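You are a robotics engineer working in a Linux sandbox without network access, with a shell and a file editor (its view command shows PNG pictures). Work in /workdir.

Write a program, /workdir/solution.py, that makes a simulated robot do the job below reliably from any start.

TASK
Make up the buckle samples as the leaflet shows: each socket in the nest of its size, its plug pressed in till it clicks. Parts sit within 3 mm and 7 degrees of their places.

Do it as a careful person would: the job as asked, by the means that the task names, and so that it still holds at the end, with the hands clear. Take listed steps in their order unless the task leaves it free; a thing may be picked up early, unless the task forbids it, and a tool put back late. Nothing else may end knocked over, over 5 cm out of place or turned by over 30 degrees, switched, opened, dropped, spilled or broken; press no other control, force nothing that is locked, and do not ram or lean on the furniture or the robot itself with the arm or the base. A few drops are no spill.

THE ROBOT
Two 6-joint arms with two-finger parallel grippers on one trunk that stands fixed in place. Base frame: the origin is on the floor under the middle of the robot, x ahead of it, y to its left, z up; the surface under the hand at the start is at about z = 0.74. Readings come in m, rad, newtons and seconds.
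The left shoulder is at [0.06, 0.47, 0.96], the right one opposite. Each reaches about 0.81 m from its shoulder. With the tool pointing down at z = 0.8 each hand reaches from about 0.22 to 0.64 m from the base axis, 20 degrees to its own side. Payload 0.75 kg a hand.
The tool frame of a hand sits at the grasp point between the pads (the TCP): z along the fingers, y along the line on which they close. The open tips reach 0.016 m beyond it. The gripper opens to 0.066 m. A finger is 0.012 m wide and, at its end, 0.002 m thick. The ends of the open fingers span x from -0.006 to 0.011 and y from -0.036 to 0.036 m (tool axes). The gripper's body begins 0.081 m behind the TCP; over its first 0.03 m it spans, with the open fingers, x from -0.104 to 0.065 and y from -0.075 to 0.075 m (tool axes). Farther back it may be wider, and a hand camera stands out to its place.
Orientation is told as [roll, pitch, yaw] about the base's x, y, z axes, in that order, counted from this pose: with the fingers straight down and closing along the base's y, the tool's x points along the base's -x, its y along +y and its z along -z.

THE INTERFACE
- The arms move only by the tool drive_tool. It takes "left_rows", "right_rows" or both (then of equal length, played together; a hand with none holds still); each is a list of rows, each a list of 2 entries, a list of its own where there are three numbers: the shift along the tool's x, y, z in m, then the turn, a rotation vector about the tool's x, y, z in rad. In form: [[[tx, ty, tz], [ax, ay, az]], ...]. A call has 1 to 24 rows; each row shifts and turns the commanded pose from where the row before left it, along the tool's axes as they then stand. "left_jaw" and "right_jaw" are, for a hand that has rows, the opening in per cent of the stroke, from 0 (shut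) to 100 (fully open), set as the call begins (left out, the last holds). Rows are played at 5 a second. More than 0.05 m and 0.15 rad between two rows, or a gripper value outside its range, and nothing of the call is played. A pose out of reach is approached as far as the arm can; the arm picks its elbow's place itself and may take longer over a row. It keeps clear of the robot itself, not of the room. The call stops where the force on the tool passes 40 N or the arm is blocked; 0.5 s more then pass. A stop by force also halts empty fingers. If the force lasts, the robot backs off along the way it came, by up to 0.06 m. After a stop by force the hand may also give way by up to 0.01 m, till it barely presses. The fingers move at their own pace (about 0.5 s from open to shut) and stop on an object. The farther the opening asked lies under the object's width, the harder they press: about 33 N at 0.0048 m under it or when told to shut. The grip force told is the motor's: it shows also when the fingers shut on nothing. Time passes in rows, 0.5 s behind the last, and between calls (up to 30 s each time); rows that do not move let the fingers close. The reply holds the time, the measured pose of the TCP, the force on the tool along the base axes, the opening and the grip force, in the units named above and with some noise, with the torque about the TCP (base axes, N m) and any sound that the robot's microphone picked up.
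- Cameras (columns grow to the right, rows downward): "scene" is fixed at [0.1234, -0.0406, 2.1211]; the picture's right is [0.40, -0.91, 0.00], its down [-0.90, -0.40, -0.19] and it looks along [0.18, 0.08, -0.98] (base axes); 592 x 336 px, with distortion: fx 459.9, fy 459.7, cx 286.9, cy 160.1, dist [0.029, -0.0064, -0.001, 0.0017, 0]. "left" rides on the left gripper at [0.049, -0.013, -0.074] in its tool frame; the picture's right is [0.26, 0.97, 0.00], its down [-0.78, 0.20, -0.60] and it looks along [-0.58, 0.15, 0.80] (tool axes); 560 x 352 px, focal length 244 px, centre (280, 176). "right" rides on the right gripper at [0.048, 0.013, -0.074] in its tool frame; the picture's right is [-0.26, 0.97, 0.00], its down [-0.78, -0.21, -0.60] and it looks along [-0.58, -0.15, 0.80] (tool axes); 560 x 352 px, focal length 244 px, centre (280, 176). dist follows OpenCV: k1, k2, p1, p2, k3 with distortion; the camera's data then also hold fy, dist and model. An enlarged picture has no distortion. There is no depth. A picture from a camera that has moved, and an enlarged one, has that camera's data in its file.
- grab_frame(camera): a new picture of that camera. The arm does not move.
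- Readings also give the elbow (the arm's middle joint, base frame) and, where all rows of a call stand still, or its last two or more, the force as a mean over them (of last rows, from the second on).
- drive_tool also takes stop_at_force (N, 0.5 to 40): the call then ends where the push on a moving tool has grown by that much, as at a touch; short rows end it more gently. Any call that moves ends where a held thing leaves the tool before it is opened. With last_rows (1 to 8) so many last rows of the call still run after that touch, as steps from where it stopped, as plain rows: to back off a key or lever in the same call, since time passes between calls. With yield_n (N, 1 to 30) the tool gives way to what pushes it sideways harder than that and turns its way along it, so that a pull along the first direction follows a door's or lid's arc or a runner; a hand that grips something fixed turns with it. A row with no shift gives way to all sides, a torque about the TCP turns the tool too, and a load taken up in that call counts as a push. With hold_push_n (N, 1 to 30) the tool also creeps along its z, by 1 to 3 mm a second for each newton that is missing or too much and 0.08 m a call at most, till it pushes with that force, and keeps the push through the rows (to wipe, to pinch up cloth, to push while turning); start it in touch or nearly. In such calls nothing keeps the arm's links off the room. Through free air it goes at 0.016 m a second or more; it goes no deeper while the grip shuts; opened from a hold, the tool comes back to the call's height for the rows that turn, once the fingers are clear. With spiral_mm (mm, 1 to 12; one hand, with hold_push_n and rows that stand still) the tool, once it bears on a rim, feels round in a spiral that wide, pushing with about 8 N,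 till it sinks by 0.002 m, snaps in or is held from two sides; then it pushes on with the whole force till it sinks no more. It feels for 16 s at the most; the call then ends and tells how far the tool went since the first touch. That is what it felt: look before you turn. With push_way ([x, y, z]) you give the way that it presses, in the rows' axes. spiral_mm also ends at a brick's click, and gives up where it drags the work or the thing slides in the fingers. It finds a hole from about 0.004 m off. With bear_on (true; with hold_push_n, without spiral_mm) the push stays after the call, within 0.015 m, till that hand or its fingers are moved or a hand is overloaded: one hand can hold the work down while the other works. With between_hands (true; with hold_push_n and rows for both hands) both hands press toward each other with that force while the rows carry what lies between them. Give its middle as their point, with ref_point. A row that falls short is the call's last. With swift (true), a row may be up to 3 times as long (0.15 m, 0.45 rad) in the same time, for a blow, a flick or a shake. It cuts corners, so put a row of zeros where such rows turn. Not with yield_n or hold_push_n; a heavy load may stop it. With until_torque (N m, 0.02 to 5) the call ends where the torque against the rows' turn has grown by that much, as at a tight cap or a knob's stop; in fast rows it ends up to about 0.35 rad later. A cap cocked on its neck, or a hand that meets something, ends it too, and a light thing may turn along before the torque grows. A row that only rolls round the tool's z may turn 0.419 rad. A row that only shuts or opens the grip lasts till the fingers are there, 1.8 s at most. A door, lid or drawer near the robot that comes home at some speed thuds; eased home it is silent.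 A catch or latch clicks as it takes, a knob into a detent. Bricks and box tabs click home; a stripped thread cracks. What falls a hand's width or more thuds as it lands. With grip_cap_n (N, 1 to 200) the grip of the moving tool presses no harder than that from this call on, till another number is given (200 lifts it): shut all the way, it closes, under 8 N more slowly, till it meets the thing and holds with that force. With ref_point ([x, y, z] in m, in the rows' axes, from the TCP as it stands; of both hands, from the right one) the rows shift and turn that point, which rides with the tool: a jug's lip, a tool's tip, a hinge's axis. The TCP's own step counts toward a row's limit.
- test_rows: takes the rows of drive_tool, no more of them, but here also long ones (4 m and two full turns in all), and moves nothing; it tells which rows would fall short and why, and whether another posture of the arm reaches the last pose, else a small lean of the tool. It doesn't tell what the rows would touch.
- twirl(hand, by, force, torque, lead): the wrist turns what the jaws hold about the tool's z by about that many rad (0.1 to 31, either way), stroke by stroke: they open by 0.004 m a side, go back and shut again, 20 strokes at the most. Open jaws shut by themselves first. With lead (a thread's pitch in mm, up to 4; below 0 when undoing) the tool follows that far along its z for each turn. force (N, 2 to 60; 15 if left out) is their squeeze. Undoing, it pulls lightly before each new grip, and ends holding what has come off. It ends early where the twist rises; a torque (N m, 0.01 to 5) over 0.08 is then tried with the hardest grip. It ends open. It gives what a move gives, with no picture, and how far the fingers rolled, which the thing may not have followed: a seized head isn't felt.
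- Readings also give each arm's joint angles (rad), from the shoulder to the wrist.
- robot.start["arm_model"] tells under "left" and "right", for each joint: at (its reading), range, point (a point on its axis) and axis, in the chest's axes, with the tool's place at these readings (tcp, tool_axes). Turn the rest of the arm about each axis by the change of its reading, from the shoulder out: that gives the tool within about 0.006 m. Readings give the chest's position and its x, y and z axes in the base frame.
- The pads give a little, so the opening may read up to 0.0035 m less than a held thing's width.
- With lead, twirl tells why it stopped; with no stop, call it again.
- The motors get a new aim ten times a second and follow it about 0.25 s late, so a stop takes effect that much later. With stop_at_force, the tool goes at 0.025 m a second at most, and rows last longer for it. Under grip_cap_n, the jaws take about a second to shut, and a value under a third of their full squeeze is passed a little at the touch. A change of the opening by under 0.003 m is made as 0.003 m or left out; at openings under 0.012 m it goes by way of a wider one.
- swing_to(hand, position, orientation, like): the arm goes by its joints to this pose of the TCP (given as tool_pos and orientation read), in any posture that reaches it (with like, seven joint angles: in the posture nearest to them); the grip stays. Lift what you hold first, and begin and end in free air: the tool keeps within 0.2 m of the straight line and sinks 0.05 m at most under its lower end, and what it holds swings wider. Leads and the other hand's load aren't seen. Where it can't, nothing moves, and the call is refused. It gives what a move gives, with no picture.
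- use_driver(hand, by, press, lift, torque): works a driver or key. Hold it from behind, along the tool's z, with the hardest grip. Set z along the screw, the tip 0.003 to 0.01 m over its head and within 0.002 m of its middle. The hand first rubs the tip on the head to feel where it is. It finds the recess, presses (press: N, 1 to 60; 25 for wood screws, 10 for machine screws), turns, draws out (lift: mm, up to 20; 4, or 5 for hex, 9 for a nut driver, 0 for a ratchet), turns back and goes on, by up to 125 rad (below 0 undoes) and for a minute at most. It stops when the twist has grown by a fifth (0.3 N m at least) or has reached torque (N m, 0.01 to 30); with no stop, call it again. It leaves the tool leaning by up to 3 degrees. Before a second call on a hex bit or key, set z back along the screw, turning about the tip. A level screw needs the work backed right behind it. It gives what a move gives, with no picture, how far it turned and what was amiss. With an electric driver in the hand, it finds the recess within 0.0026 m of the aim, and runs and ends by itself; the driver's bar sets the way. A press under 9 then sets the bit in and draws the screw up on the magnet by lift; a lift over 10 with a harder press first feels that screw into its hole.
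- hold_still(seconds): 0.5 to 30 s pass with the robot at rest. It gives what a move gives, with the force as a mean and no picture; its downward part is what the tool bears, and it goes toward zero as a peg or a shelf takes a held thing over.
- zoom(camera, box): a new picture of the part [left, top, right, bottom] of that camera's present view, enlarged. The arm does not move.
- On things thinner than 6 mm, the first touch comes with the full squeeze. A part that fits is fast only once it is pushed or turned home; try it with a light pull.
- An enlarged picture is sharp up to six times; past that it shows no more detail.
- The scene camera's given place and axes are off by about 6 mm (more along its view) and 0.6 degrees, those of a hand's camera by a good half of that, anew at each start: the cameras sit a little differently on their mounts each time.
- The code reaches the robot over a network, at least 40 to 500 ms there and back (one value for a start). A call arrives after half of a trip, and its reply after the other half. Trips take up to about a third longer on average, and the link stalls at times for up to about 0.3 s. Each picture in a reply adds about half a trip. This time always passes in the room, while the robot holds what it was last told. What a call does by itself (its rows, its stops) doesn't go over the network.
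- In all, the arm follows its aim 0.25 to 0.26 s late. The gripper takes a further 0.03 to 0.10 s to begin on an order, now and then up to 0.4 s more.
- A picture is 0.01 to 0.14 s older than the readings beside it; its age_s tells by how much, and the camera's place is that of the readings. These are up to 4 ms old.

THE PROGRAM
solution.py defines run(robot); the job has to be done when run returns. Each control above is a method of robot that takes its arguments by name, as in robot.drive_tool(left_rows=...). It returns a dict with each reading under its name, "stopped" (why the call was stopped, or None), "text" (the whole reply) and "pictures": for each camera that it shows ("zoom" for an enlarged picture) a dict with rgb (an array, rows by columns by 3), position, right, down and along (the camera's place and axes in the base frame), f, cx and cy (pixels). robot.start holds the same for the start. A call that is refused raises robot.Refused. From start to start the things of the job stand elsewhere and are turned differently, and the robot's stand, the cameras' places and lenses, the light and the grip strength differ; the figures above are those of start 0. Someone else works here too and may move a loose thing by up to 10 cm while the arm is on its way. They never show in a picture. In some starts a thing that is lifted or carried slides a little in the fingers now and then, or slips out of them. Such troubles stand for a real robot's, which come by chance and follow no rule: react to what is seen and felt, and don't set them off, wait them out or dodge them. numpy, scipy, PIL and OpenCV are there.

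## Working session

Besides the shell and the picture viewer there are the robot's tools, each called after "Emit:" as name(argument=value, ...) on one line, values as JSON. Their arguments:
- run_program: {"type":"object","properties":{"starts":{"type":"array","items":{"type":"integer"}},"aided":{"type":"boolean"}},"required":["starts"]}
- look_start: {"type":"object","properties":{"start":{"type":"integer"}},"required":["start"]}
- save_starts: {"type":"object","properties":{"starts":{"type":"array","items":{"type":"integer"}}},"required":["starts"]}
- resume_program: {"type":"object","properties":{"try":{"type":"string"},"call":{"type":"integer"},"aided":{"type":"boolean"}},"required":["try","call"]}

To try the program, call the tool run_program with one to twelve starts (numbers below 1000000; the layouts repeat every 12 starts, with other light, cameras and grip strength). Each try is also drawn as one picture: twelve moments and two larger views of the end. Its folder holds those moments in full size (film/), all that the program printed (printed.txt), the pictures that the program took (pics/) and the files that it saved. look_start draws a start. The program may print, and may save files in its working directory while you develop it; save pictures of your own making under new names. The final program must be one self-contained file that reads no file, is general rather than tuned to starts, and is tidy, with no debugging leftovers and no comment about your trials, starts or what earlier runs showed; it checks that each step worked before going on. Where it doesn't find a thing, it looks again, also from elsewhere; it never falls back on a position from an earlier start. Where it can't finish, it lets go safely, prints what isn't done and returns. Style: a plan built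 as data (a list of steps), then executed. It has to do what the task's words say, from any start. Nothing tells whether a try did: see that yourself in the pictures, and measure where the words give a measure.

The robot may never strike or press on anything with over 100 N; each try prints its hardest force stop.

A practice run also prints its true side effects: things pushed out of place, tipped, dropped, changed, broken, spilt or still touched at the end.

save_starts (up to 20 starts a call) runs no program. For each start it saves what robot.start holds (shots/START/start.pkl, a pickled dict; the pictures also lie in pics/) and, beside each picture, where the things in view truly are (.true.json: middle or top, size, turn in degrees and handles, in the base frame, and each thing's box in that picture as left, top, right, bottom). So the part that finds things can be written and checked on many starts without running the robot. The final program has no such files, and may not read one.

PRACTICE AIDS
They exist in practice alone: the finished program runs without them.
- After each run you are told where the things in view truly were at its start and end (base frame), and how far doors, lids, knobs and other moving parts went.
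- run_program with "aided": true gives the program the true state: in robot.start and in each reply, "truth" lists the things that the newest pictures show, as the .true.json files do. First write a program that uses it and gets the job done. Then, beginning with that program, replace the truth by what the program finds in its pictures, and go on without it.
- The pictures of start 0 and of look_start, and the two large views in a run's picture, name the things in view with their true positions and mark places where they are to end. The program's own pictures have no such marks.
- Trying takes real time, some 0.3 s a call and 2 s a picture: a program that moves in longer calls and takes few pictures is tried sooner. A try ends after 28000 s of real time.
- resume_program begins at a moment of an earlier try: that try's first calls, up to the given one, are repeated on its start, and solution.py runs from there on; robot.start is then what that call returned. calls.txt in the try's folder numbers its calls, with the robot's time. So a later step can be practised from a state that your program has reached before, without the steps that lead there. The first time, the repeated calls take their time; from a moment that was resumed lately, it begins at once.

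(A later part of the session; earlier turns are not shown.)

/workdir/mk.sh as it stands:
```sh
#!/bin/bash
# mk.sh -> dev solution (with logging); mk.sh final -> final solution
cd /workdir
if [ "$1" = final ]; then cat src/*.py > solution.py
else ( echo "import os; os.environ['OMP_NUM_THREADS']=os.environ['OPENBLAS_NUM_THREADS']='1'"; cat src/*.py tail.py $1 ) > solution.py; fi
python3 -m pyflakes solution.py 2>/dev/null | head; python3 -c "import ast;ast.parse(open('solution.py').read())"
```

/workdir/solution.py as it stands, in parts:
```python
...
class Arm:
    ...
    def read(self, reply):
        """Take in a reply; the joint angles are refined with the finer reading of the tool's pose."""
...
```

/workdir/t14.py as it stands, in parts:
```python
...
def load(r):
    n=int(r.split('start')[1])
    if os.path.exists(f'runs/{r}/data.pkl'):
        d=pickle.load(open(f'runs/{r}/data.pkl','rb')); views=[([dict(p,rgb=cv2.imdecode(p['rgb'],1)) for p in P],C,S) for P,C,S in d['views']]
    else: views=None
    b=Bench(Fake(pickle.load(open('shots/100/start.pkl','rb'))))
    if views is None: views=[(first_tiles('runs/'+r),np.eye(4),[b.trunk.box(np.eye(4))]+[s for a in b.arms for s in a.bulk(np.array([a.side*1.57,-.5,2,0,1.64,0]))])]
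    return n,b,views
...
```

```bash
cd /workdir && cat src/f_plan.py
```

```text
# ------------------------------------------------------------------ room for the hand

HAND_BOXES = (((-20, 29), (-75, 75), (-97, -70)), ((29, 66), (-25, 25), (-95, -68)),
              ((-117, 15), (-25, 25), (-135, -93)), ((-30, 30), (-30, 30), (-220, -135)))


def box_skin(box, spacing):
    grid = np.array(list(product(*(np.linspace(a, b, 2 + int((b - a) / spacing)) for a, b in box))))
    return grid[np.any((grid == np.min(box, axis=1)) | (grid == np.max(box, axis=1)), axis=1)]


def skin_of(part):
    return box_skin(np.outer(part.shape.size / MM, (-0.5, 0.5)), 15) * MM


HAND_BODY = np.vstack([box_skin(box, spacing) for box, spacing in zip(HAND_BOXES, (13, 13, 16, 40))])


@lru_cache(maxsize=None)
def hand_points(opening, coarse=False):
    """Points on the hand, in the tool's axes, and the room that each should have."""
    backs = (0, 66) if coarse else np.arange(0, 80, 6)
    points = []
    for side, outer, back in product((-1, 1), (0, 1), backs):
        far, near = (finger_corner(side, near, outer, min(back, 60), opening / MM) for near in (0, 1))
        near[0] += np.clip(back - 48, 0, 14) * 0.65
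        points += list(np.linspace(far, near, 2 if coarse else 2 + back // 16) - [0, 0, max(back - 60, 0)])
    body = np.vstack([box_corners(*box) for box in HAND_BOXES]) if coarse else HAND_BODY
    points = np.vstack([points, body]) * MM
    return points, 0.8 * MM + 0.05 * (PAD[2] - points[:, 2])


def box_distance(points, thing):
    outside = np.abs(apply(inv(thing.pose), points)) - thing.shape.size / 2
    return np.linalg.norm(outside.clip(0), axis=-1) + outside.max(axis=-1).clip(None, 0)


def room_left(poses, points, room, things):
    """The least distance, beyond the room wanted, from points riding on poses to the things."""
    cloud = np.einsum("nij,pj->npi", poses[:, :3, :3], points) + poses[:, None, :3, 3]
    low, high = cloud.min(axis=(0, 1)), cloud.max(axis=(0, 1))
    least = np.inf
    for thing in things:
        corners = thing.corners
        if np.all(corners.max(axis=0) > low - 0.03) and np.all(corners.min(axis=0) < high + 0.03):
            least = min(least, np.min(box_distance(cloud, thing) - room))
    return least


def lowest(poses, points):
    return np.min(poses[..., 2, :3] @ points.T, axis=-1) + poses[..., 2, 3]


# ------------------------------------------------------------------ choosing grasps

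Grasp = namedtuple("Grasp", "pose width cost final")
Pick = namedtuple("Pick", "arm grasp opening cost slid", defaults=[None])
HALF_TURN = pose(rot(2, np.pi))
RISE = 0.045
SLIDE_LENGTHS, SLIDE_TURNS = (0.03, 0.055, 0.08, 0.11), np.array([0, -35, 35]) * DEG
HAND_EYE = np.array([48.5, 0.0, -74.0]) * MM
FACE_COST, END_ON_COST, DETOUR_COST, SLIDE_COST, REPEAT_COST = 0.3, 1.5, 2.0, 6.0, 1.5
TIGHT_SHARE, TIGHT_COST, HARD, HOPELESS = 0.3, 9.0, 13.0, 29.0


def grasps_of(part):
    """Ways to hold a part, as tool poses in its axes. Only the final ones serve to put it in its place;
    they cost more where the camera would see the part end on, which hides its tilt."""
    size, plug = part.shape.size, part.kind == "plug"
    x, y, z = size / 2
    spots = [(0, (0, 0, z - (12 if plug else 5) * MM), 0.0, True), (1, (0, 0, z - 10 * MM), FACE_COST, True),
             (1, (x - 6 * MM, 0, z - 6 * MM), 1.5, False), (1, (6 * MM - x, 0, z - 6 * MM), 1.5, False),
             (2, (0, 0, 0), 3.0, False)]
    if plug:
        spots += [(2, (side * (x - 5 * MM) / 2, 0, 0), 3.3, False) for side in (-1, 1)]
    else:
        spots += [(0, (0, 0, 11 * MM - z), 1.0, False), (1, (0, 0, 13 * MM - z), 1.0, False)]
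    grasps = []
    for (axis, spot, cost, final), angle, flip in product(spots, np.arange(0, 360, 5) * DEG, (-1, 1)):
        closing, along = np.eye(3)[axis] * flip, rot(axis, angle) @ np.eye(3)[axis - 1]
        R = np.c_[np.cross(closing, along), closing, along]
        depth = 3 * MM
        if abs(along[1]) > 0.45:
            depth = min(depth, (y - 1.3 * MM - 4.9 * MM * abs(R[1, 0])) / abs(along[1]))
        if axis == 2 or along @ unit(np.array(spot)) < 0.88:
            hold = pose(R, spot + along * depth - R @ PAD)
            end_on = np.exp(-np.sum((apply(hold, HAND_EYE)[:2] / 0.025) ** 2))
            grasps.append(Grasp(hold, size[axis], cost + final * END_ON_COST * end_on, final and along[2] < 0.3))
    return grasps


def skewed(grasp, part, angle):
    """The grasp turned about the vertical, for parts that are hard to get at."""
    spot = apply(grasp.pose, PAD)
    turn = Rotation.from_rotvec(part.pose[2, :3] * angle).as_matrix()
    width = grasp.width / np.cos(angle) + 14 * MM * abs(np.tan(angle))
    return Grasp(pose(turn, spot - turn @ spot) @ grasp.pose, width, grasp.cost + 1.5 + 6 * abs(angle), False)


def fingertips(point, heading, lean):
    """The tool pose that sets the fingertips side by side on a point."""
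    R = rot(2, heading) @ rot(1, lean) @ TOOL_DOWN
    return pose(R, point - R @ (PAD + (4.9 * MM * np.clip(-6 * lean, -1, 1), 0, 0)))


def slide_spots(part):
    """Where to press on a part that lies flat, best first, with the opening of the fingers and a cost."""
    x, y, z = part.shape.size / 2 / MM
    low = y - PRONG_STEP * (part.kind == "plug")
    spots = [((0, y, z - 13), 8, 0.0), ((0, y, z - 6), 8, 0.3),
             ((x - 6, y, z - 8), 0, 0.6), ((6 - x, y, z - 8), 0, 0.6),
             ((0, low, 8 - z), 0, 1.0), ((x - 5, low, 8 - z), 0, 1.5), ((5 - x, low, 8 - z), 0, 1.5)]
    upper = np.array([1, np.sign(part.pose[2, 1]), 1]) * MM
    return [(apply(part.pose, upper * spot), opening * MM, cost) for spot, opening, cost in spots]


def strain(arm, tools, exact=False):
    """How awkward tool poses are for the arm: infinite if it cannot be there, above them and behind them."""
    points, room = hand_points(FULL_OPENING, coarse=True)
    cost = np.full(len(tools), np.inf)
    able = np.all(tools[:, 2, :3] @ points.T + tools[:, 2, 3:] - room > TABLE_Z, axis=1)
    tools = tools[able]
    q = arm.inverse(np.array([tools, shifted(tools, RISE * UP), back_from(tools, 0.04)]))
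    with np.errstate(invalid="ignore"):
        steady = np.all(np.abs(q - q[0]) < 1.2, axis=(0, 2))
        stretch = (300 * (0.85 - q[0, :, 2]).clip(0) ** 3 + 25 * (0.55 - q[:, :, 4].min(axis=0)).clip(0) ** 2
                   + 200 * (q[0, :, 1] - 1.11).clip(0) ** 2)
        load = (2 if exact else 1) * stretch + 0.1 * q[0, :, 3] ** 2 + 0.05 * q[0, :, 5] ** 2 + 1 + tools[:, 2, 2]
    cost[able] = np.where(arm.allows(q).all(axis=0) & steady, load, np.inf)
    return cost


def crowding(tool, opening, things):
    """Cost of the things around the hand at a pose, on its way in and on its way up.
    A tight fit, with only a share of the room wanted, is the last resort."""
    poses = np.array([back_from(tool, back) for back in (0, 0.02, 0.04)] + [shifted(tool, RISE * UP / 2)])
    points, room = hand_points(round(opening, 3))
    left = room_left(poses, points, room, things)
    if left >= 0:
        return 200 * max(0.0, 0.005 - left)
    tight = left > -room.max() and room_left(poses, points, TIGHT_SHARE * room, things) > 0
    return TIGHT_COST - 500 * left if tight else np.inf


def entry(tool, width, things):
    """The best opening with which to reach in for a part, and its cost."""
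    opening = min(FULL_OPENING, width + 12 * MM)
    cost = crowding(tool, opening, things) + 200 * (width + 12 * MM - opening)
    if cost > 1 and opening > width + 8 * MM:
        cost, opening = min((cost, opening), (crowding(tool, width + 6 * MM, things) + 1.2, width + 6 * MM))
    return opening, cost if opening > width + 4 * MM else np.inf


def spare_places(part, things):
    """Poses on free bits of the table in which a part can wait for another grasp, with their costs."""
    spots = np.array(list(product(np.arange(0.26, 0.47, 0.04), np.arange(-0.28, 0.37, 0.04), [TABLE_Z + 0.005])))
    free = np.min([box_distance(spots, thing) for thing in things], axis=0)
    order = [k for k in np.argsort(np.hypot(spots[:, 0] - 0.34, spots[:, 1]) - 2 * free.clip(0, 0.09))
             if free[k] > np.linalg.norm(part.shape.size[::2]) / 2 + 0.012][:36]
    stances = [(rot(0, side * np.pi / 2), part.shape.size[1], 1.0) for side in (-1, 1)]
    if part.kind == "socket":
        stances += [(np.eye(3), part.shape.size[2], 0.0), (rot(1, np.pi / 2), part.shape.size[0], 2.0)]
    places = [(pose(rot(2, yaw * DEG) @ R, (*spots[k, :2], TABLE_Z + height / 2)), cost + 20 * max(0, 0.09 - free[k]))
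              for k in order for R, height, cost in stances for yaw in range(0, 360, 15)]
    return np.array([T for T, _ in places]), np.array([cost for _, cost in places])


class Planner:
    """Chooses how to take a part to its goal among the other things, by way of a spare place if need be."""

    def __init__(self, arms, part, goal, things, failed=()):
        self.arms, self.part, self.goal, self.failed = arms, part, goal, failed
        self.things = [thing for thing in things if thing is not part and thing.pose is not None]
        self.grasps = grasps_of(part)
        self.finals = [(arm, grasp, self.ending(arm, grasp.pose, grasp.width)[0] + self.price(arm, grasp))
                       for arm in arms for grasp in self.grasps if grasp.final]
        self.finals = [final for final in self.finals if np.isfinite(final[2])]
        self.places = None

    def price(self, arm, grasp):
        """A grasp costs more for each like it that has failed."""
        axes = np.abs(grasp.pose[:3, 1:3])
        return grasp.cost + sum(np.exp(-np.sum((axes - np.abs(old.grasp.pose[:3, 1:3])) ** 2) / 0.1)
                                for old in self.failed if old.arm is arm)

    def ending(self, arm, hold, width):
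        """Cost of bringing the part to its goal with the tool at a pose in the part's axes, and which way round."""
        goals = np.array([self.goal, self.goal @ HALF_TURN])
        costs = strain(arm, goals @ hold, exact=True)
        for k in np.flatnonzero(np.isfinite(costs)):
            costs[k] += 2 * max(crowding(goals[k] @ hold, min(FULL_OPENING, width + more), self.things)
                                for more in (-MM, 6 * MM))
        return costs.min(), goals[np.argmin(costs)]

    def direct(self, T, limit=np.inf):
        """The best pick with which the part goes from a pose straight to its goal."""
        best = Pick(None, None, None, limit)
        for arm in self.arms:
            finals = [final for final in self.finals if final[0] is arm]
            holds = np.array([grasp.pose for _, grasp, _ in finals]).reshape(-1, 4, 4)
            costs = strain(arm, T @ holds) + [cost for *_, cost in finals]
            for k in np.argsort(costs)[:40]:
                if costs[k] < best.cost:
                    opening, cost = entry(T @ holds[k], finals[k][1].width, self.things)
                    if costs[k] + cost < best.cost:
                        best = Pick(arm, finals[k][1], opening, costs[k] + cost)
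        return best

    def parking(self, arm, hold, width, tries=40):
        """Cost of the best spare place for the part when held so, the way on from there included, and the pose
        in which to let it go. If it cannot be laid flat it is set down on one end, tilted as little as will do."""
        if self.places is None:
            self.places, extra = spare_places(self.part, self.things)
            onward = [strain(other, self.places @ grasp.pose) + cost for other, grasp, cost in self.finals]
            self.extra, self.onward = extra, np.min(onward + [np.full(len(extra), 12.0)], axis=0)
            self.checked = {}
        best = np.inf, None
        for tilt in (0, 15, -15, 30, -30, 50, -50, 90, -90):
            if 0.08 * abs(tilt) + self.onward.min() >= best[0]:
                break
            poses = self.places @ pose(rot(0, tilt * DEG))
            poses = shifted(poses, np.outer(TABLE_Z - lowest(poses, self.part.shape.corners), UP))
            own = strain(arm, poses @ hold) + self.extra + 0.08 * abs(tilt)
            own[(tilt != 0) & (np.abs(self.places[:, 2, 1]) < 0.5)] = np.inf
            for k in np.argsort(own + self.onward)[:tries]:
                if own[k] + self.onward[k] < best[0]:
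                    cost = own[k] + crowding(poses[k] @ hold, min(FULL_OPENING, width + 10 * MM), self.things)
                    if cost + self.onward[k] < best[0]:
                        if k not in self.checked:
                            self.checked[k] = self.direct(self.places[k], 12.0).cost
                        best = min(best, (cost + self.checked[k], poses[k]), key=lambda item: item[0])
        return best

    def fetch(self, limit=np.inf):
        """The best pick with which the part goes to a spare place."""
        grasps = self.grasps + [skewed(grasp, self.part, angle * DEG) for grasp in self.grasps
                                for angle in (-30, -20, -10, 10, 20, 30) if abs(grasp.pose[2, 1]) < 0.5]
        tools = self.part.pose @ np.array([grasp.pose for grasp in grasps])
        costs = np.array([strain(arm, tools) + [self.price(arm, grasp) for grasp in grasps] for arm in self.arms])
        least = min([cost for *_, cost in self.finals] + [12.0])
        best, tried = Pick(None, None, None, limit), 0
        for a, k in zip(*np.unravel_index(np.argsort(costs, axis=None), costs.shape)):
            if costs[a, k] + least >= best.cost or tried > (25 if best.arm else 150):
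                break
            opening, cost = entry(tools[k], grasps[k].width, self.things)
            if costs[a, k] + cost + least < best.cost:
                if room_left(tools[k:k + 1], *hand_points(round(opening, 3)), [self.part]) > -1.5 * MM:
                    tried += 1
                    cost += costs[a, k] + self.parking(self.arms[a], grasps[k].pose, grasps[k].width, 20)[0]
                    if cost < best.cost:
                        best = Pick(self.arms[a], grasps[k]._replace(final=False), opening, cost)
        return best

    def ease(self, T, limit):
        """What it would cost to grip the part at a pose, if that is less than a limit."""
        tools = T @ np.array([grasp.pose for grasp in self.grasps])
        costs = np.min([strain(arm, tools) for arm in self.arms], axis=0) + [grasp.cost for grasp in self.grasps]
        for k in np.argsort(costs)[:8]:
            if costs[k] < limit:
                limit = min(limit, costs[k] + entry(tools[k], self.grasps[k].width, self.things)[1])
        return limit

    def touches(self, point, opening):
        """Picks that set the fingertips on a point on top of the part, with heading and lean, cheapest first."""
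        angles = np.array(list(product(range(0, 360, 10), range(-60, 61, 5)))) * DEG
        tools = np.array([fingertips(point, *pair) for pair in angles])
        grasps = [Grasp(hold, opening, 0.0, False) for hold in inv(self.part.pose) @ tools]
        found = []
        for arm in self.arms:
            costs = strain(arm, tools) + [self.price(arm, grasp) for grasp in grasps]
            found += [(Pick(arm, grasps[k], opening, costs[k] + crowding(tools[k], opening, self.things)), *angles[k])
                      for k in np.argsort(costs)[:80] if np.isfinite(costs[k])]
        return sorted((item for item in found if np.isfinite(item[0].cost)), key=lambda item: item[0].cost)

    def remoteness(self, T):
        return min(np.linalg.norm((T[:3, 3] - arm.shoulder)[:2]) for arm in self.arms)

    def slide_by(self, spot, touches, limit):
        """The best way to draw the part, by a spot on it, to where it is easier to grip or at least nearer."""
        part, best, ways = self.part, Pick(None, None, None, limit), []
        skin = apply(part.pose, skin_of(part)) - spot
        room = min(4 * MM, room_left(pose(p=spot)[None], skin, MM, self.things))
        shares = np.linspace(0, 1, 5)
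        for distance, way, turn in product(SLIDE_LENGTHS, np.arange(0, 360, 15) * DEG, SLIDE_TURNS):
            shift = rot(2, way)[:, 0] * distance
            path = np.array([pose(rot(2, turn * share), spot + shift * share) for share in shares])
            if room_left(path, skin, room, self.things) > 0 and path[-1, 0, 3] > AREA[0, 0] + 0.05:
                end = path[-1] @ shifted(part.pose, -spot)
                gain = self.remoteness(part.pose) - self.remoteness(end)
                cost = self.ease(end, min(limit, 9 - 25 * gain) if gain > 0.012 else limit)
                ways.append((cost + 10 * distance + abs(turn), path, turn))
        for cost, path, turn in sorted(ways, key=lambda item: item[0])[:30]:
            for (pick, heading, lean), upright in product(touches[:10], (0, 0.3, 0.6)):
                tools = np.array([fingertips(T[:3, 3], heading + turn * share, lean * (1 - upright * share))
                                  for T, share in zip(path, shares)])
                total = cost + max(pick.cost, strain(pick.arm, tools).max())
                if total < best.cost:
                    total += max(crowding(tool, pick.opening, self.things) for tool in tools[1:])
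                    best = min(best, pick._replace(cost=total, slid=tools[1:]), key=lambda item: item.cost)
        return best

    def slide(self, limit):
        """The best way to slide a part that lies flat on the table, by the first spot on it that serves."""
        if abs(self.part.pose[2, 1]) > 0.95 and self.part.centre[2] < TABLE_Z + 0.012 and limit > 0:
            for spot, opening, extra in slide_spots(self.part):
                touches = self.touches(spot, opening)
                if touches and touches[0][0].cost + extra < limit:
                    pick = self.slide_by(spot, touches, limit - extra)
                    if pick.arm:
                        return pick._replace(cost=pick.cost + extra)
        return Pick(None, None, None, limit)

    def detour(self, limit=np.inf):
        """The best pick that takes the part to a handier spot; its arm is None if there is none."""
        fetch = self.fetch(limit - DETOUR_COST)
        extra = SLIDE_COST + REPEAT_COST * sum(old.slid is not None for old in self.failed)
        slide = self.slide(min(fetch.cost + DETOUR_COST - extra, HOPELESS))
        return slide._replace(cost=slide.cost + extra) if slide.arm else fetch._replace(cost=fetch.cost + DETOUR_COST)

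    def pick(self):
        """The best pick of all; its arm is None if there is none."""
        direct = self.direct(self.part.pose)
        detour = self.detour(direct.cost)
        return detour if detour.arm else direct
```

```bash
cd /workdir && cat src/h_survey.py
```

```text
# ------------------------------------------------------------------ the view from above

AREA = np.array([[0.19, 0.80], [-0.58, 0.62]])
GRAIN, LEVEL = 1.0 * MM, 0.76
HUES = {"red": (-22, 30), "wood": (-68, -22), "green": (-150, -68), "blue": (70, 175)}
PLUG_STANDS_OUT = 28 * MM
LEAFLET_WIDTH, LEAFLET_LEAN = 420, 30 * DEG


def lens(f, centre):
    return np.array([[f, 0, centre[0]], [0, f, centre[1]], [0, 0, 1]])


def tiled_pictures(robot, camera):
    """A camera's whole picture, then enlarged tiles of it that cover the work area."""
    size = np.array(robot.start["pictures"][camera]["rgb"].shape[1::-1])
    pictures = [robot.zoom(camera=camera, box=[0, 0, *size.tolist()])["pictures"]["zoom"]]
    whole = View(pictures[0], camera_pose(pictures[0]))
    pixels = whole.project(list(product(*(np.linspace(*span, 25) for span in AREA), [LEVEL])))[0]
    pixels = pixels[whole.contains(pixels)]
    tile = np.round(size * np.clip(GRAIN * whole.f / (whole.T[2, 3] - LEVEL), 0.2, 1))

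    def starts(values, axis):
        low, high = values.min(), max(values.min(), values.max() - tile[axis])
        count = int(np.ceil((high - low) / (0.95 * tile[axis]) - 0.15)) + 1
        return np.unique(np.linspace(low, high, count).clip(0, size[axis] - tile[axis]).round())

    for top in starts(pixels[:, 1], 1):
        for left in starts(pixels[np.abs(pixels[:, 1] - top - tile[1] / 2) <= tile[1] / 2, 0], 0):
            box = [int(v) for v in (left, top, left + tile[0], top + tile[1])]
            pictures.append(robot.zoom(camera=camera, box=box)["pictures"]["zoom"])
    return pictures


def camera_correction(eye, shown, true):
    """The likeliest small move of a camera by which points lie on the lines of sight where it showed them."""
    sights = shown - eye
    across = np.eye(3) - unit(sights)[:, :, None] * unit(sights)[:, None]
    turning = np.cross(sights[:, None], np.eye(3))
    J = np.concatenate([across, across @ turning], axis=2).reshape(-1, 6)
    miss = (across @ (true - shown)[..., None]).ravel()
    step = np.linalg.solve(J.T @ J + (0.5 * MM) ** 2 * inv(spread(8, 0.6)), J.T @ miss)
    return pose(p=eye) @ step_pose(step) @ pose(p=-eye)


def against_mat(image, shown):
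    """Logarithm of a picture's colours over the mat's, which is fitted as a smooth surface."""
    logs = np.log(image + 4)
    v, u = np.mgrid[-1:1:len(image[::12]) * 1j, -1:1:len(image[0, ::12]) * 1j]
    terms = np.dstack([u ** 0, u, v, u * u, u * v, v * v])
    mat = np.median(logs[shown][::29], axis=0)
    for limit in (0.25, 0.15, 0.12):
        off = logs[::12, ::12] - mat
        near = shown[::12, ::12] & (np.abs(off).max(axis=2) < limit) & (np.ptp(off, axis=2) < 0.1)
        mat = terms @ np.linalg.lstsq(terms[near], logs[::12, ::12][near], rcond=None)[0]
    return logs - cv2.resize(np.float32(mat), image.shape[1::-1])


class Overview(View):
    """Pictures from one place joined into one that looks straight down, with its colours sorted.
    It is blind outside the pictures and behind the given solids."""

    def __init__(self, pictures, correction, solids):
        eye = (correction @ camera_pose(pictures[0]))[:3, 3]
        f, centre = (eye[2] - LEVEL) / GRAIN, (AREA[::-1, 1] - eye[1::-1]) / GRAIN
        down = np.array([[0, -1, 0], [-1, 0, 0], [0, 0, -1.0]])
        size = (np.diff(AREA)[::-1, 0] / GRAIN).round().astype(int)
        whole = joined = None
        for picture in pictures:
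            H = (lens(picture["f"], (picture["cx"] - 0.5, picture["cy"] - 0.5))
                 @ (correction @ camera_pose(picture))[:3, :3].T @ down @ inv(lens(f, centre)))
            layer = cv2.warpPerspective(cv2.cvtColor(picture["rgb"], cv2.COLOR_RGB2RGBA), H, size,
                                        flags=cv2.INTER_LINEAR | cv2.WARP_INVERSE_MAP)
            in_front = np.add.outer(H[2, 1] * np.arange(size[1]), H[2, 0] * np.arange(size[0])) + H[2, 2] > 0
            inside, layer = (layer[..., 3] == 255) & in_front, layer[..., :3]
            if whole is None:
                whole, joined, shown = layer, layer.copy(), inside
            elif inside.any():
                gain = np.median((whole[inside][::13] + 1.0) / (layer[inside][::13] + 1.0), axis=0)
                joined[inside] = (layer[inside] * gain).clip(0, 255)
        joined[~shown] = np.median(joined[shown][::29], axis=0)
        super().__init__(dict(rgb=joined, f=f, cx=centre[0] + 0.5, cy=centre[1] + 0.5), pose(down, eye))
        grid = self.on_level(np.dstack(np.meshgrid(*(np.arange(2, end, 5) for end in size))), LEVEL)
        behind = hidden(grid.reshape(-1, 3), eye, solids, 2 * MM).reshape(grid.shape[:2])
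        self.blind = ~shown | (cv2.resize(np.float32(behind), size) > 0)
        self.sort_colours()

    def sort_colours(self):
        """Nothing vivid is lighter than the mat; what seems so is an overexposed white."""
        red, green, blue = np.moveaxis(against_mat(self.smooth, ~self.blind), 2, 0)
        warm, cold, light = red - green, blue - green, (red + green + blue) / 3
        vivid = np.hypot(warm, cold) > np.interp(light, (-0.12, 0), (0.25, 0.5))
        hue = np.arctan2(cold, warm) / DEG
        masks = {name: vivid & (hue > low) & (hue <= high) for name, (low, high) in HUES.items()}
        masks["black"] = ~vivid & (light < -0.55)
        masks["white"] = ~vivid & (light >= -0.55) & (2 * warm - cold + 0.5 * light.clip(0) > 0.19)
        self.masks = {name: mask & ~self.blind for name, mask in masks.items()}
        self.dark = masks["black"] | (light < -0.7)

    def on_level(self, pixels, z):
        rays = self.ray(pixels)
        return self.T[:3, 3] + rays * (z - self.T[2, 3]) / rays[..., 2:]

    def blobs(self, mask, least, most, thread=2):
        """Outlines of the patches of a mask whose area in square millimetres is within bounds, largest first."""
        mask = cv2.morphologyEx(mask.astype(np.uint8), cv2.MORPH_OPEN, np.ones((thread, thread), np.uint8))
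        mask = cv2.morphologyEx(mask, cv2.MORPH_CLOSE, np.ones((5, 5), np.uint8))
        outlines = cv2.findContours(mask, cv2.RETR_EXTERNAL, cv2.CHAIN_APPROX_NONE)[0]
        return sorted((o for o in outlines if least < cv2.contourArea(o) * (GRAIN / MM) ** 2 < most),
                      key=cv2.contourArea, reverse=True)

    def holds(self, outline):
        """Whether a patch lies inside the view, with little of its outline where the view is blind."""
        points = outline[:, 0]
        edge = np.max([sample(np.uint8(self.blind), points[None] + step) for step in product((-3, 3), (-3, 3))], axis=0)
        return self.contains(points).all() and edge.mean() < 0.25

    def silhouette(self, shape, T, floor, border):
        """Mask of what stands out over a floor, and the pixel at its upper left."""
        hulls = [self.project(np.maximum(apply(T, hull), (-9, -9, floor)))[0] for hull in shape.hulls]
        corner = np.floor(np.vstack(hulls).min(axis=0)).astype(int) - border
        mask = np.zeros(np.ceil(np.vstack(hulls).max(axis=0) - corner + border).astype(int)[::-1], np.uint8)
        for hull in hulls:
            cv2.fillConvexPoly(mask, cv2.convexHull(np.int32((hull - corner) * 8)), 1, shift=3)
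        return mask, corner

    def paint(self, colour, unknown):
        """Votes of the pixels for a thing of this colour: for one that covers them, and for one next to them."""
        own = np.float32(self.masks[colour] & ~unknown)
        votes = np.where(unknown, 0, np.maximum(2 * own - 1, 1.4 * self.dark - 1))
        return np.dstack([votes, -0.6 * own]).astype(np.float32)

    def match(self, votes, shape, T, floor, slide, rim=4):
        """How well a shape covers its colour, and a rim round it does not, when it is slid by up to
        so many pixels; and the slid pose."""
        mask, corner = self.silhouette(shape, T, floor, rim + 1)
        around = cv2.dilate(mask, np.ones((2 * rim + 1,) * 2, np.uint8)) - mask
        kernel = np.float32(np.dstack([mask, around]) / mask.sum())
        rows, columns = (np.arange(corner[k] - slide, corner[k] + mask.shape[1 - k] + slide)
                         .clip(0, self.size[k] - 1) for k in (1, 0))
        _, best, _, at = cv2.minMaxLoc(cv2.matchTemplate(votes[np.ix_(rows, columns)], kernel, cv2.TM_CCORR))
        pixel = self.project(T[:3, 3])[0] + at - slide
        return best, pose(T[:3, :3], self.on_level(pixel, T[2, 3]))

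    def covered_by(self, clouds, grow):
        """Mask of convex bodies, each given by points."""
        mask = np.zeros(self.rgb.shape[:2], np.uint8)
        for cloud in clouds:
            cv2.fillConvexPoly(mask, cv2.convexHull(np.int32(self.project(cloud)[0].round())), 1)
        return cv2.dilate(mask, np.ones((2 * grow + 1,) * 2, np.uint8)) > 0


def find_block(view, shape, colour, *play):
    """Fits of a block to the large patches of its colour, best first; play is its freedom in height and tilt."""
    votes, fits = view.paint(colour, view.blind), []
    area = shape.size[0] * shape.size[1] / MM ** 2
    for outline in filter(view.holds, view.blobs(view.masks[colour], 0.5 * area, 3 * area, 7)):
        middle = view.on_level(cv2.minAreaRect(outline)[0], TABLE_Z + shape.size[2] / 2)
        sides = np.diff(cv2.boxPoints(cv2.minAreaRect(outline)), axis=0)
        along = max(sides, key=np.linalg.norm)
        guesses = [pose(rot(2, np.arctan2(*along) + turn * DEG), middle) for turn in range(-16, 17, 4)]
        cover, T = max((view.match(votes, shape, U, TABLE_Z, 60, 20) for U in guesses), key=lambda item: item[0])
        if cover > 0.3:
            fit = max((search_pose(shape, [view], U, level_doubt(U, 2, 2, *play), tries=4, keep=1)
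                       for U in (T, T @ HALF_TURN)), key=lambda fit: fit.score)
            fits.append(fit._replace(score=fit.score + cover))
    return sorted(fits, key=lambda fit: -fit.score)


def levelled(T, eye, height):
    """Where a block truly lies that a camera, a little out of true, shows at a pose."""
    turn = Rotation.from_rotvec(np.cross(T[:3, 2], UP)).as_matrix()
    return pose(turn @ T[:3, :3], (*(eye + turn @ (T[:3, 3] - eye))[:2], height))


def find_leaflet(view, leaflet, fixture):
    """Stand the leaflet on the near edge of the largest white patch, and tell what it covers.
    Where less than its whole width shows, it is taken to be so much wider."""
    patch = np.zeros(view.rgb.shape[:2], np.uint8)
    white = view.masks["white"] & ~view.covered_by([fixture.corners], 4)
    cv2.drawContours(patch, view.blobs(white, 6000, np.inf, 5)[:1], -1, 1, cv2.FILLED)
    core = cv2.findNonZero(cv2.morphologyEx(patch, cv2.MORPH_OPEN, np.ones((15, 61), np.uint8)))
    if core is None:
        return patch > 0
    corners = view.on_level(cv2.approxPolyDP(cv2.convexHull(core), 2, True)[:, 0], TABLE_Z)
    sides = [sorted(ends, key=lambda end: -end[1]) for ends in zip(corners, np.roll(corners, 1, axis=0))]
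    a, b = max(sides, key=lambda ends: (ends[0][1] - ends[1][1]) * (max(ends[0][0], ends[1][0]) < AREA[0, 1] - 0.02))
    edge = pose(rot(2, np.arctan2(b[0] - a[0], a[1] - b[1])), a)
    points = view.on_level(cv2.findNonZero(patch)[:, 0], TABLE_Z)
    behind, across, _ = apply(inv(edge), points).T
    if leaflet.pose is None:
        ends = np.percentile(across[np.abs(behind) < 0.015], (0, 100))
        leaflet.shape = block_shape((40, 40 + LEAFLET_WIDTH + max(0, LEAFLET_WIDTH - np.ptp(ends) / MM), 320), [])
        foot = edge @ pose(rot(1, LEAFLET_LEAN), (0, ends.mean(), 0))
        leaflet.pose = foot @ pose(p=leaflet.shape.size * (0.5, 0, 0.5))
    return view.covered_by([points[behind > -0.003]], 2)


def stances(part, view, pixel, blocks):
    """Ways in which a part may rest at a pixel: its poses, the height of its floor and how unusual each is."""
    flat, on_edge, upside_down = rot(0, np.pi / 2), rot(1, np.pi / 2), rot(0, np.pi)
    ways = [(flat, 360, 0.0), (on_edge, 360, 0.25), (upside_down, 180, 0.3), (np.eye(3), 180, 0.0)]
    for R, turns, unusual in ways:
        height = np.abs(R[2]) @ part.shape.size
        floor, base = TABLE_Z, None
        for block in blocks:
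            top = TABLE_Z + block.shape.size[2]
            spot = view.on_level(pixel, top + min(height, PLUG_STANDS_OUT) / 2)
            if box_distance(np.r_[spot[:2], top - 0.008], block) < -0.004:
                floor, base = top, block.name
        z = floor + height / 2
        if part.kind == "plug" and R[2, 2] > 0.9:
            if base != "plug holder":
                continue
            z = floor + PLUG_STANDS_OUT - height / 2
        elif base:
            unusual += 0.1
        for yaw in range(0, turns, 12):
            yield pose(rot(2, yaw * DEG) @ R, view.on_level(pixel, z)), floor, unusual


def find_parts(view, parts, blocks, unknown, least):
    """Give each of the parts, which share a colour, the pose on a patch of its own that fits best."""
    votes, found = view.paint(parts[0].colour, unknown), []
    for outline in filter(view.holds, view.blobs(view.masks[parts[0].colour] & ~unknown, 90, 7000)[:6]):
        pixel = np.array(cv2.minAreaRect(outline)[0])
        slide = 10 + int(np.sqrt(cv2.contourArea(outline)) / 3)
        for part in parts:
            matches = [(*view.match(votes, part.shape, T, floor, slide), floor, unusual)
                       for T, floor, unusual in stances(part, view, pixel, blocks)]
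            tried = []
            for cover, T, floor, unusual in sorted(matches, key=lambda item: item[3] - item[0]):
                if cover > 0.05 and len(tried) < 8 and all(gap(T, U)[1] > 20 * DEG for U in tried):
                    tried.append(T)
                    fit = fit_pose(part.shape, [view], T, T, level_doubt(T, 2, 6), floor_cover(floor), (2, 1.5, 1.2))
                    cover = view.match(votes, part.shape, fit.pose, floor, 1)[0]
                    found.append((cover + fit.score - unusual, part, fit.pose))
    taken = []
    for merit, part, T in sorted(found, key=lambda item: -item[0]):
        pixel = view.project(T[:3, 3])[0]
        if merit > least and part.pose is None and all(np.linalg.norm(pixel - other) * GRAIN > 0.02 for other in taken):
            shift = 3 / max(0.55, unit(view.T[:3, 3] - T[:3, 3])[2]) ** 2
            sure, unsure = (shift, 5, 0.5, 0.2 if T[2, 3] < 0.77 else 1), (shift + 1, 12, 4, 12)
            part.pose, part.doubt = T, level_doubt(T, *(sure if merit > 0.97 else unsure))
            taken.append(pixel)


def floor_cover(floor):
    """Everything under a level, as a solid that hides."""
    return [np.array([[0, 0, 1, 0.002 - floor]])]
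```

```bash
cd /workdir && f=$(ls shots/0/pics/*scene*.true.json | head -1); python3 -c "
import json;d=json.load(open('$f'))
t=d['things'] if isinstance(d,dict) else d
print({k:v for k,v in d.items() if k!='things'} if isinstance(d,dict) else '')
for x in t[:1]+t[5:6]+t[10:]: print(x)"; awk 'length>120' src/*.py; ./mk.sh final; grep -n "open(\|pickle\|import " solution.py; wc solution.py; python3 - <<'EOF'
import ast,re
s=open('/workdir/solution.py').read(); t=ast.parse(s)
names=[n.name for n in ast.walk(t) if isinstance(n,(ast.FunctionDef,ast.ClassDef))]
for n in t.body:
    if isinstance(n,ast.Assign): names+=[x.id for tg in n.targets for x in ast.walk(tg) if isinstance(x,ast.Name)]
    if isinstance(n,(ast.Import,ast.ImportFrom)): names+=[a.asname or a.name for a in n.names]
print('unused',[n for n in names if len(re.findall(r'\b'+n+r'\b',s))<2])
for f in ast.walk(t):
    if isinstance(f,ast.FunctionDef):
        loads={x.id for x in ast.walk(f) if isinstance(x,ast.Name) and isinstance(x.ctx,ast.Load)}
        un=[a.arg for a in f.args.args if a.arg not in loads and a.arg!='self']+[x.id for x in ast.walk(f) if isinstance(x,ast.Name) and isinstance(x.ctx,ast.Store) and x.id not in loads and x.id!='_']
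        if un: print(f.name,un)
EOF
```

```text
{'time_s': 0.0}
{'name': 'white buckle socket', 'centre': [0.469, 0.38, 0.76], 'size': [0.03, 0.011, 0.04], 'yaw': -75.0, 'tilt': 0, 'foot_top_z': [0.74, 0.78], 'box': [200, 86, 212, 96]}
{'name': 'white buckle plug', 'centre': [0.587, 0.053, 0.745], 'size': [0.03, 0.011, 0.047], 'yaw': 9.0, 'tilt': 90, 'foot_top_z': [0.74, 0.751], 'box': [309, 95, 325, 107]}
{'name': 'plug holder', 'centre': [0.41, -0.227, 0.758], 'size': [0.084, 0.24, 0.036], 'yaw': -113.0, 'tilt': 0, 'foot_top_z': [0.74, 0.776], 'box': [341, 148, 420, 225]}
{'name': 'socket holder', 'centre': [0.551, 0.245, 0.748], 'size': [0.084, 0.24, 0.016], 'yaw': -90.0, 'tilt': 0, 'foot_top_z': [0.74, 0.756], 'box': [240, 47, 284, 125]}
2:from collections import defaultdict, namedtuple
3:from contextlib import suppress
4:from functools import lru_cache
5:from itertools import chain, product, takewhile
7:import cv2
8:import numpy as np
9:from scipy.spatial import ConvexHull
10:from scipy.spatial.transform import Rotation
  2150  13733 107440 solution.py
unused ['run']
```

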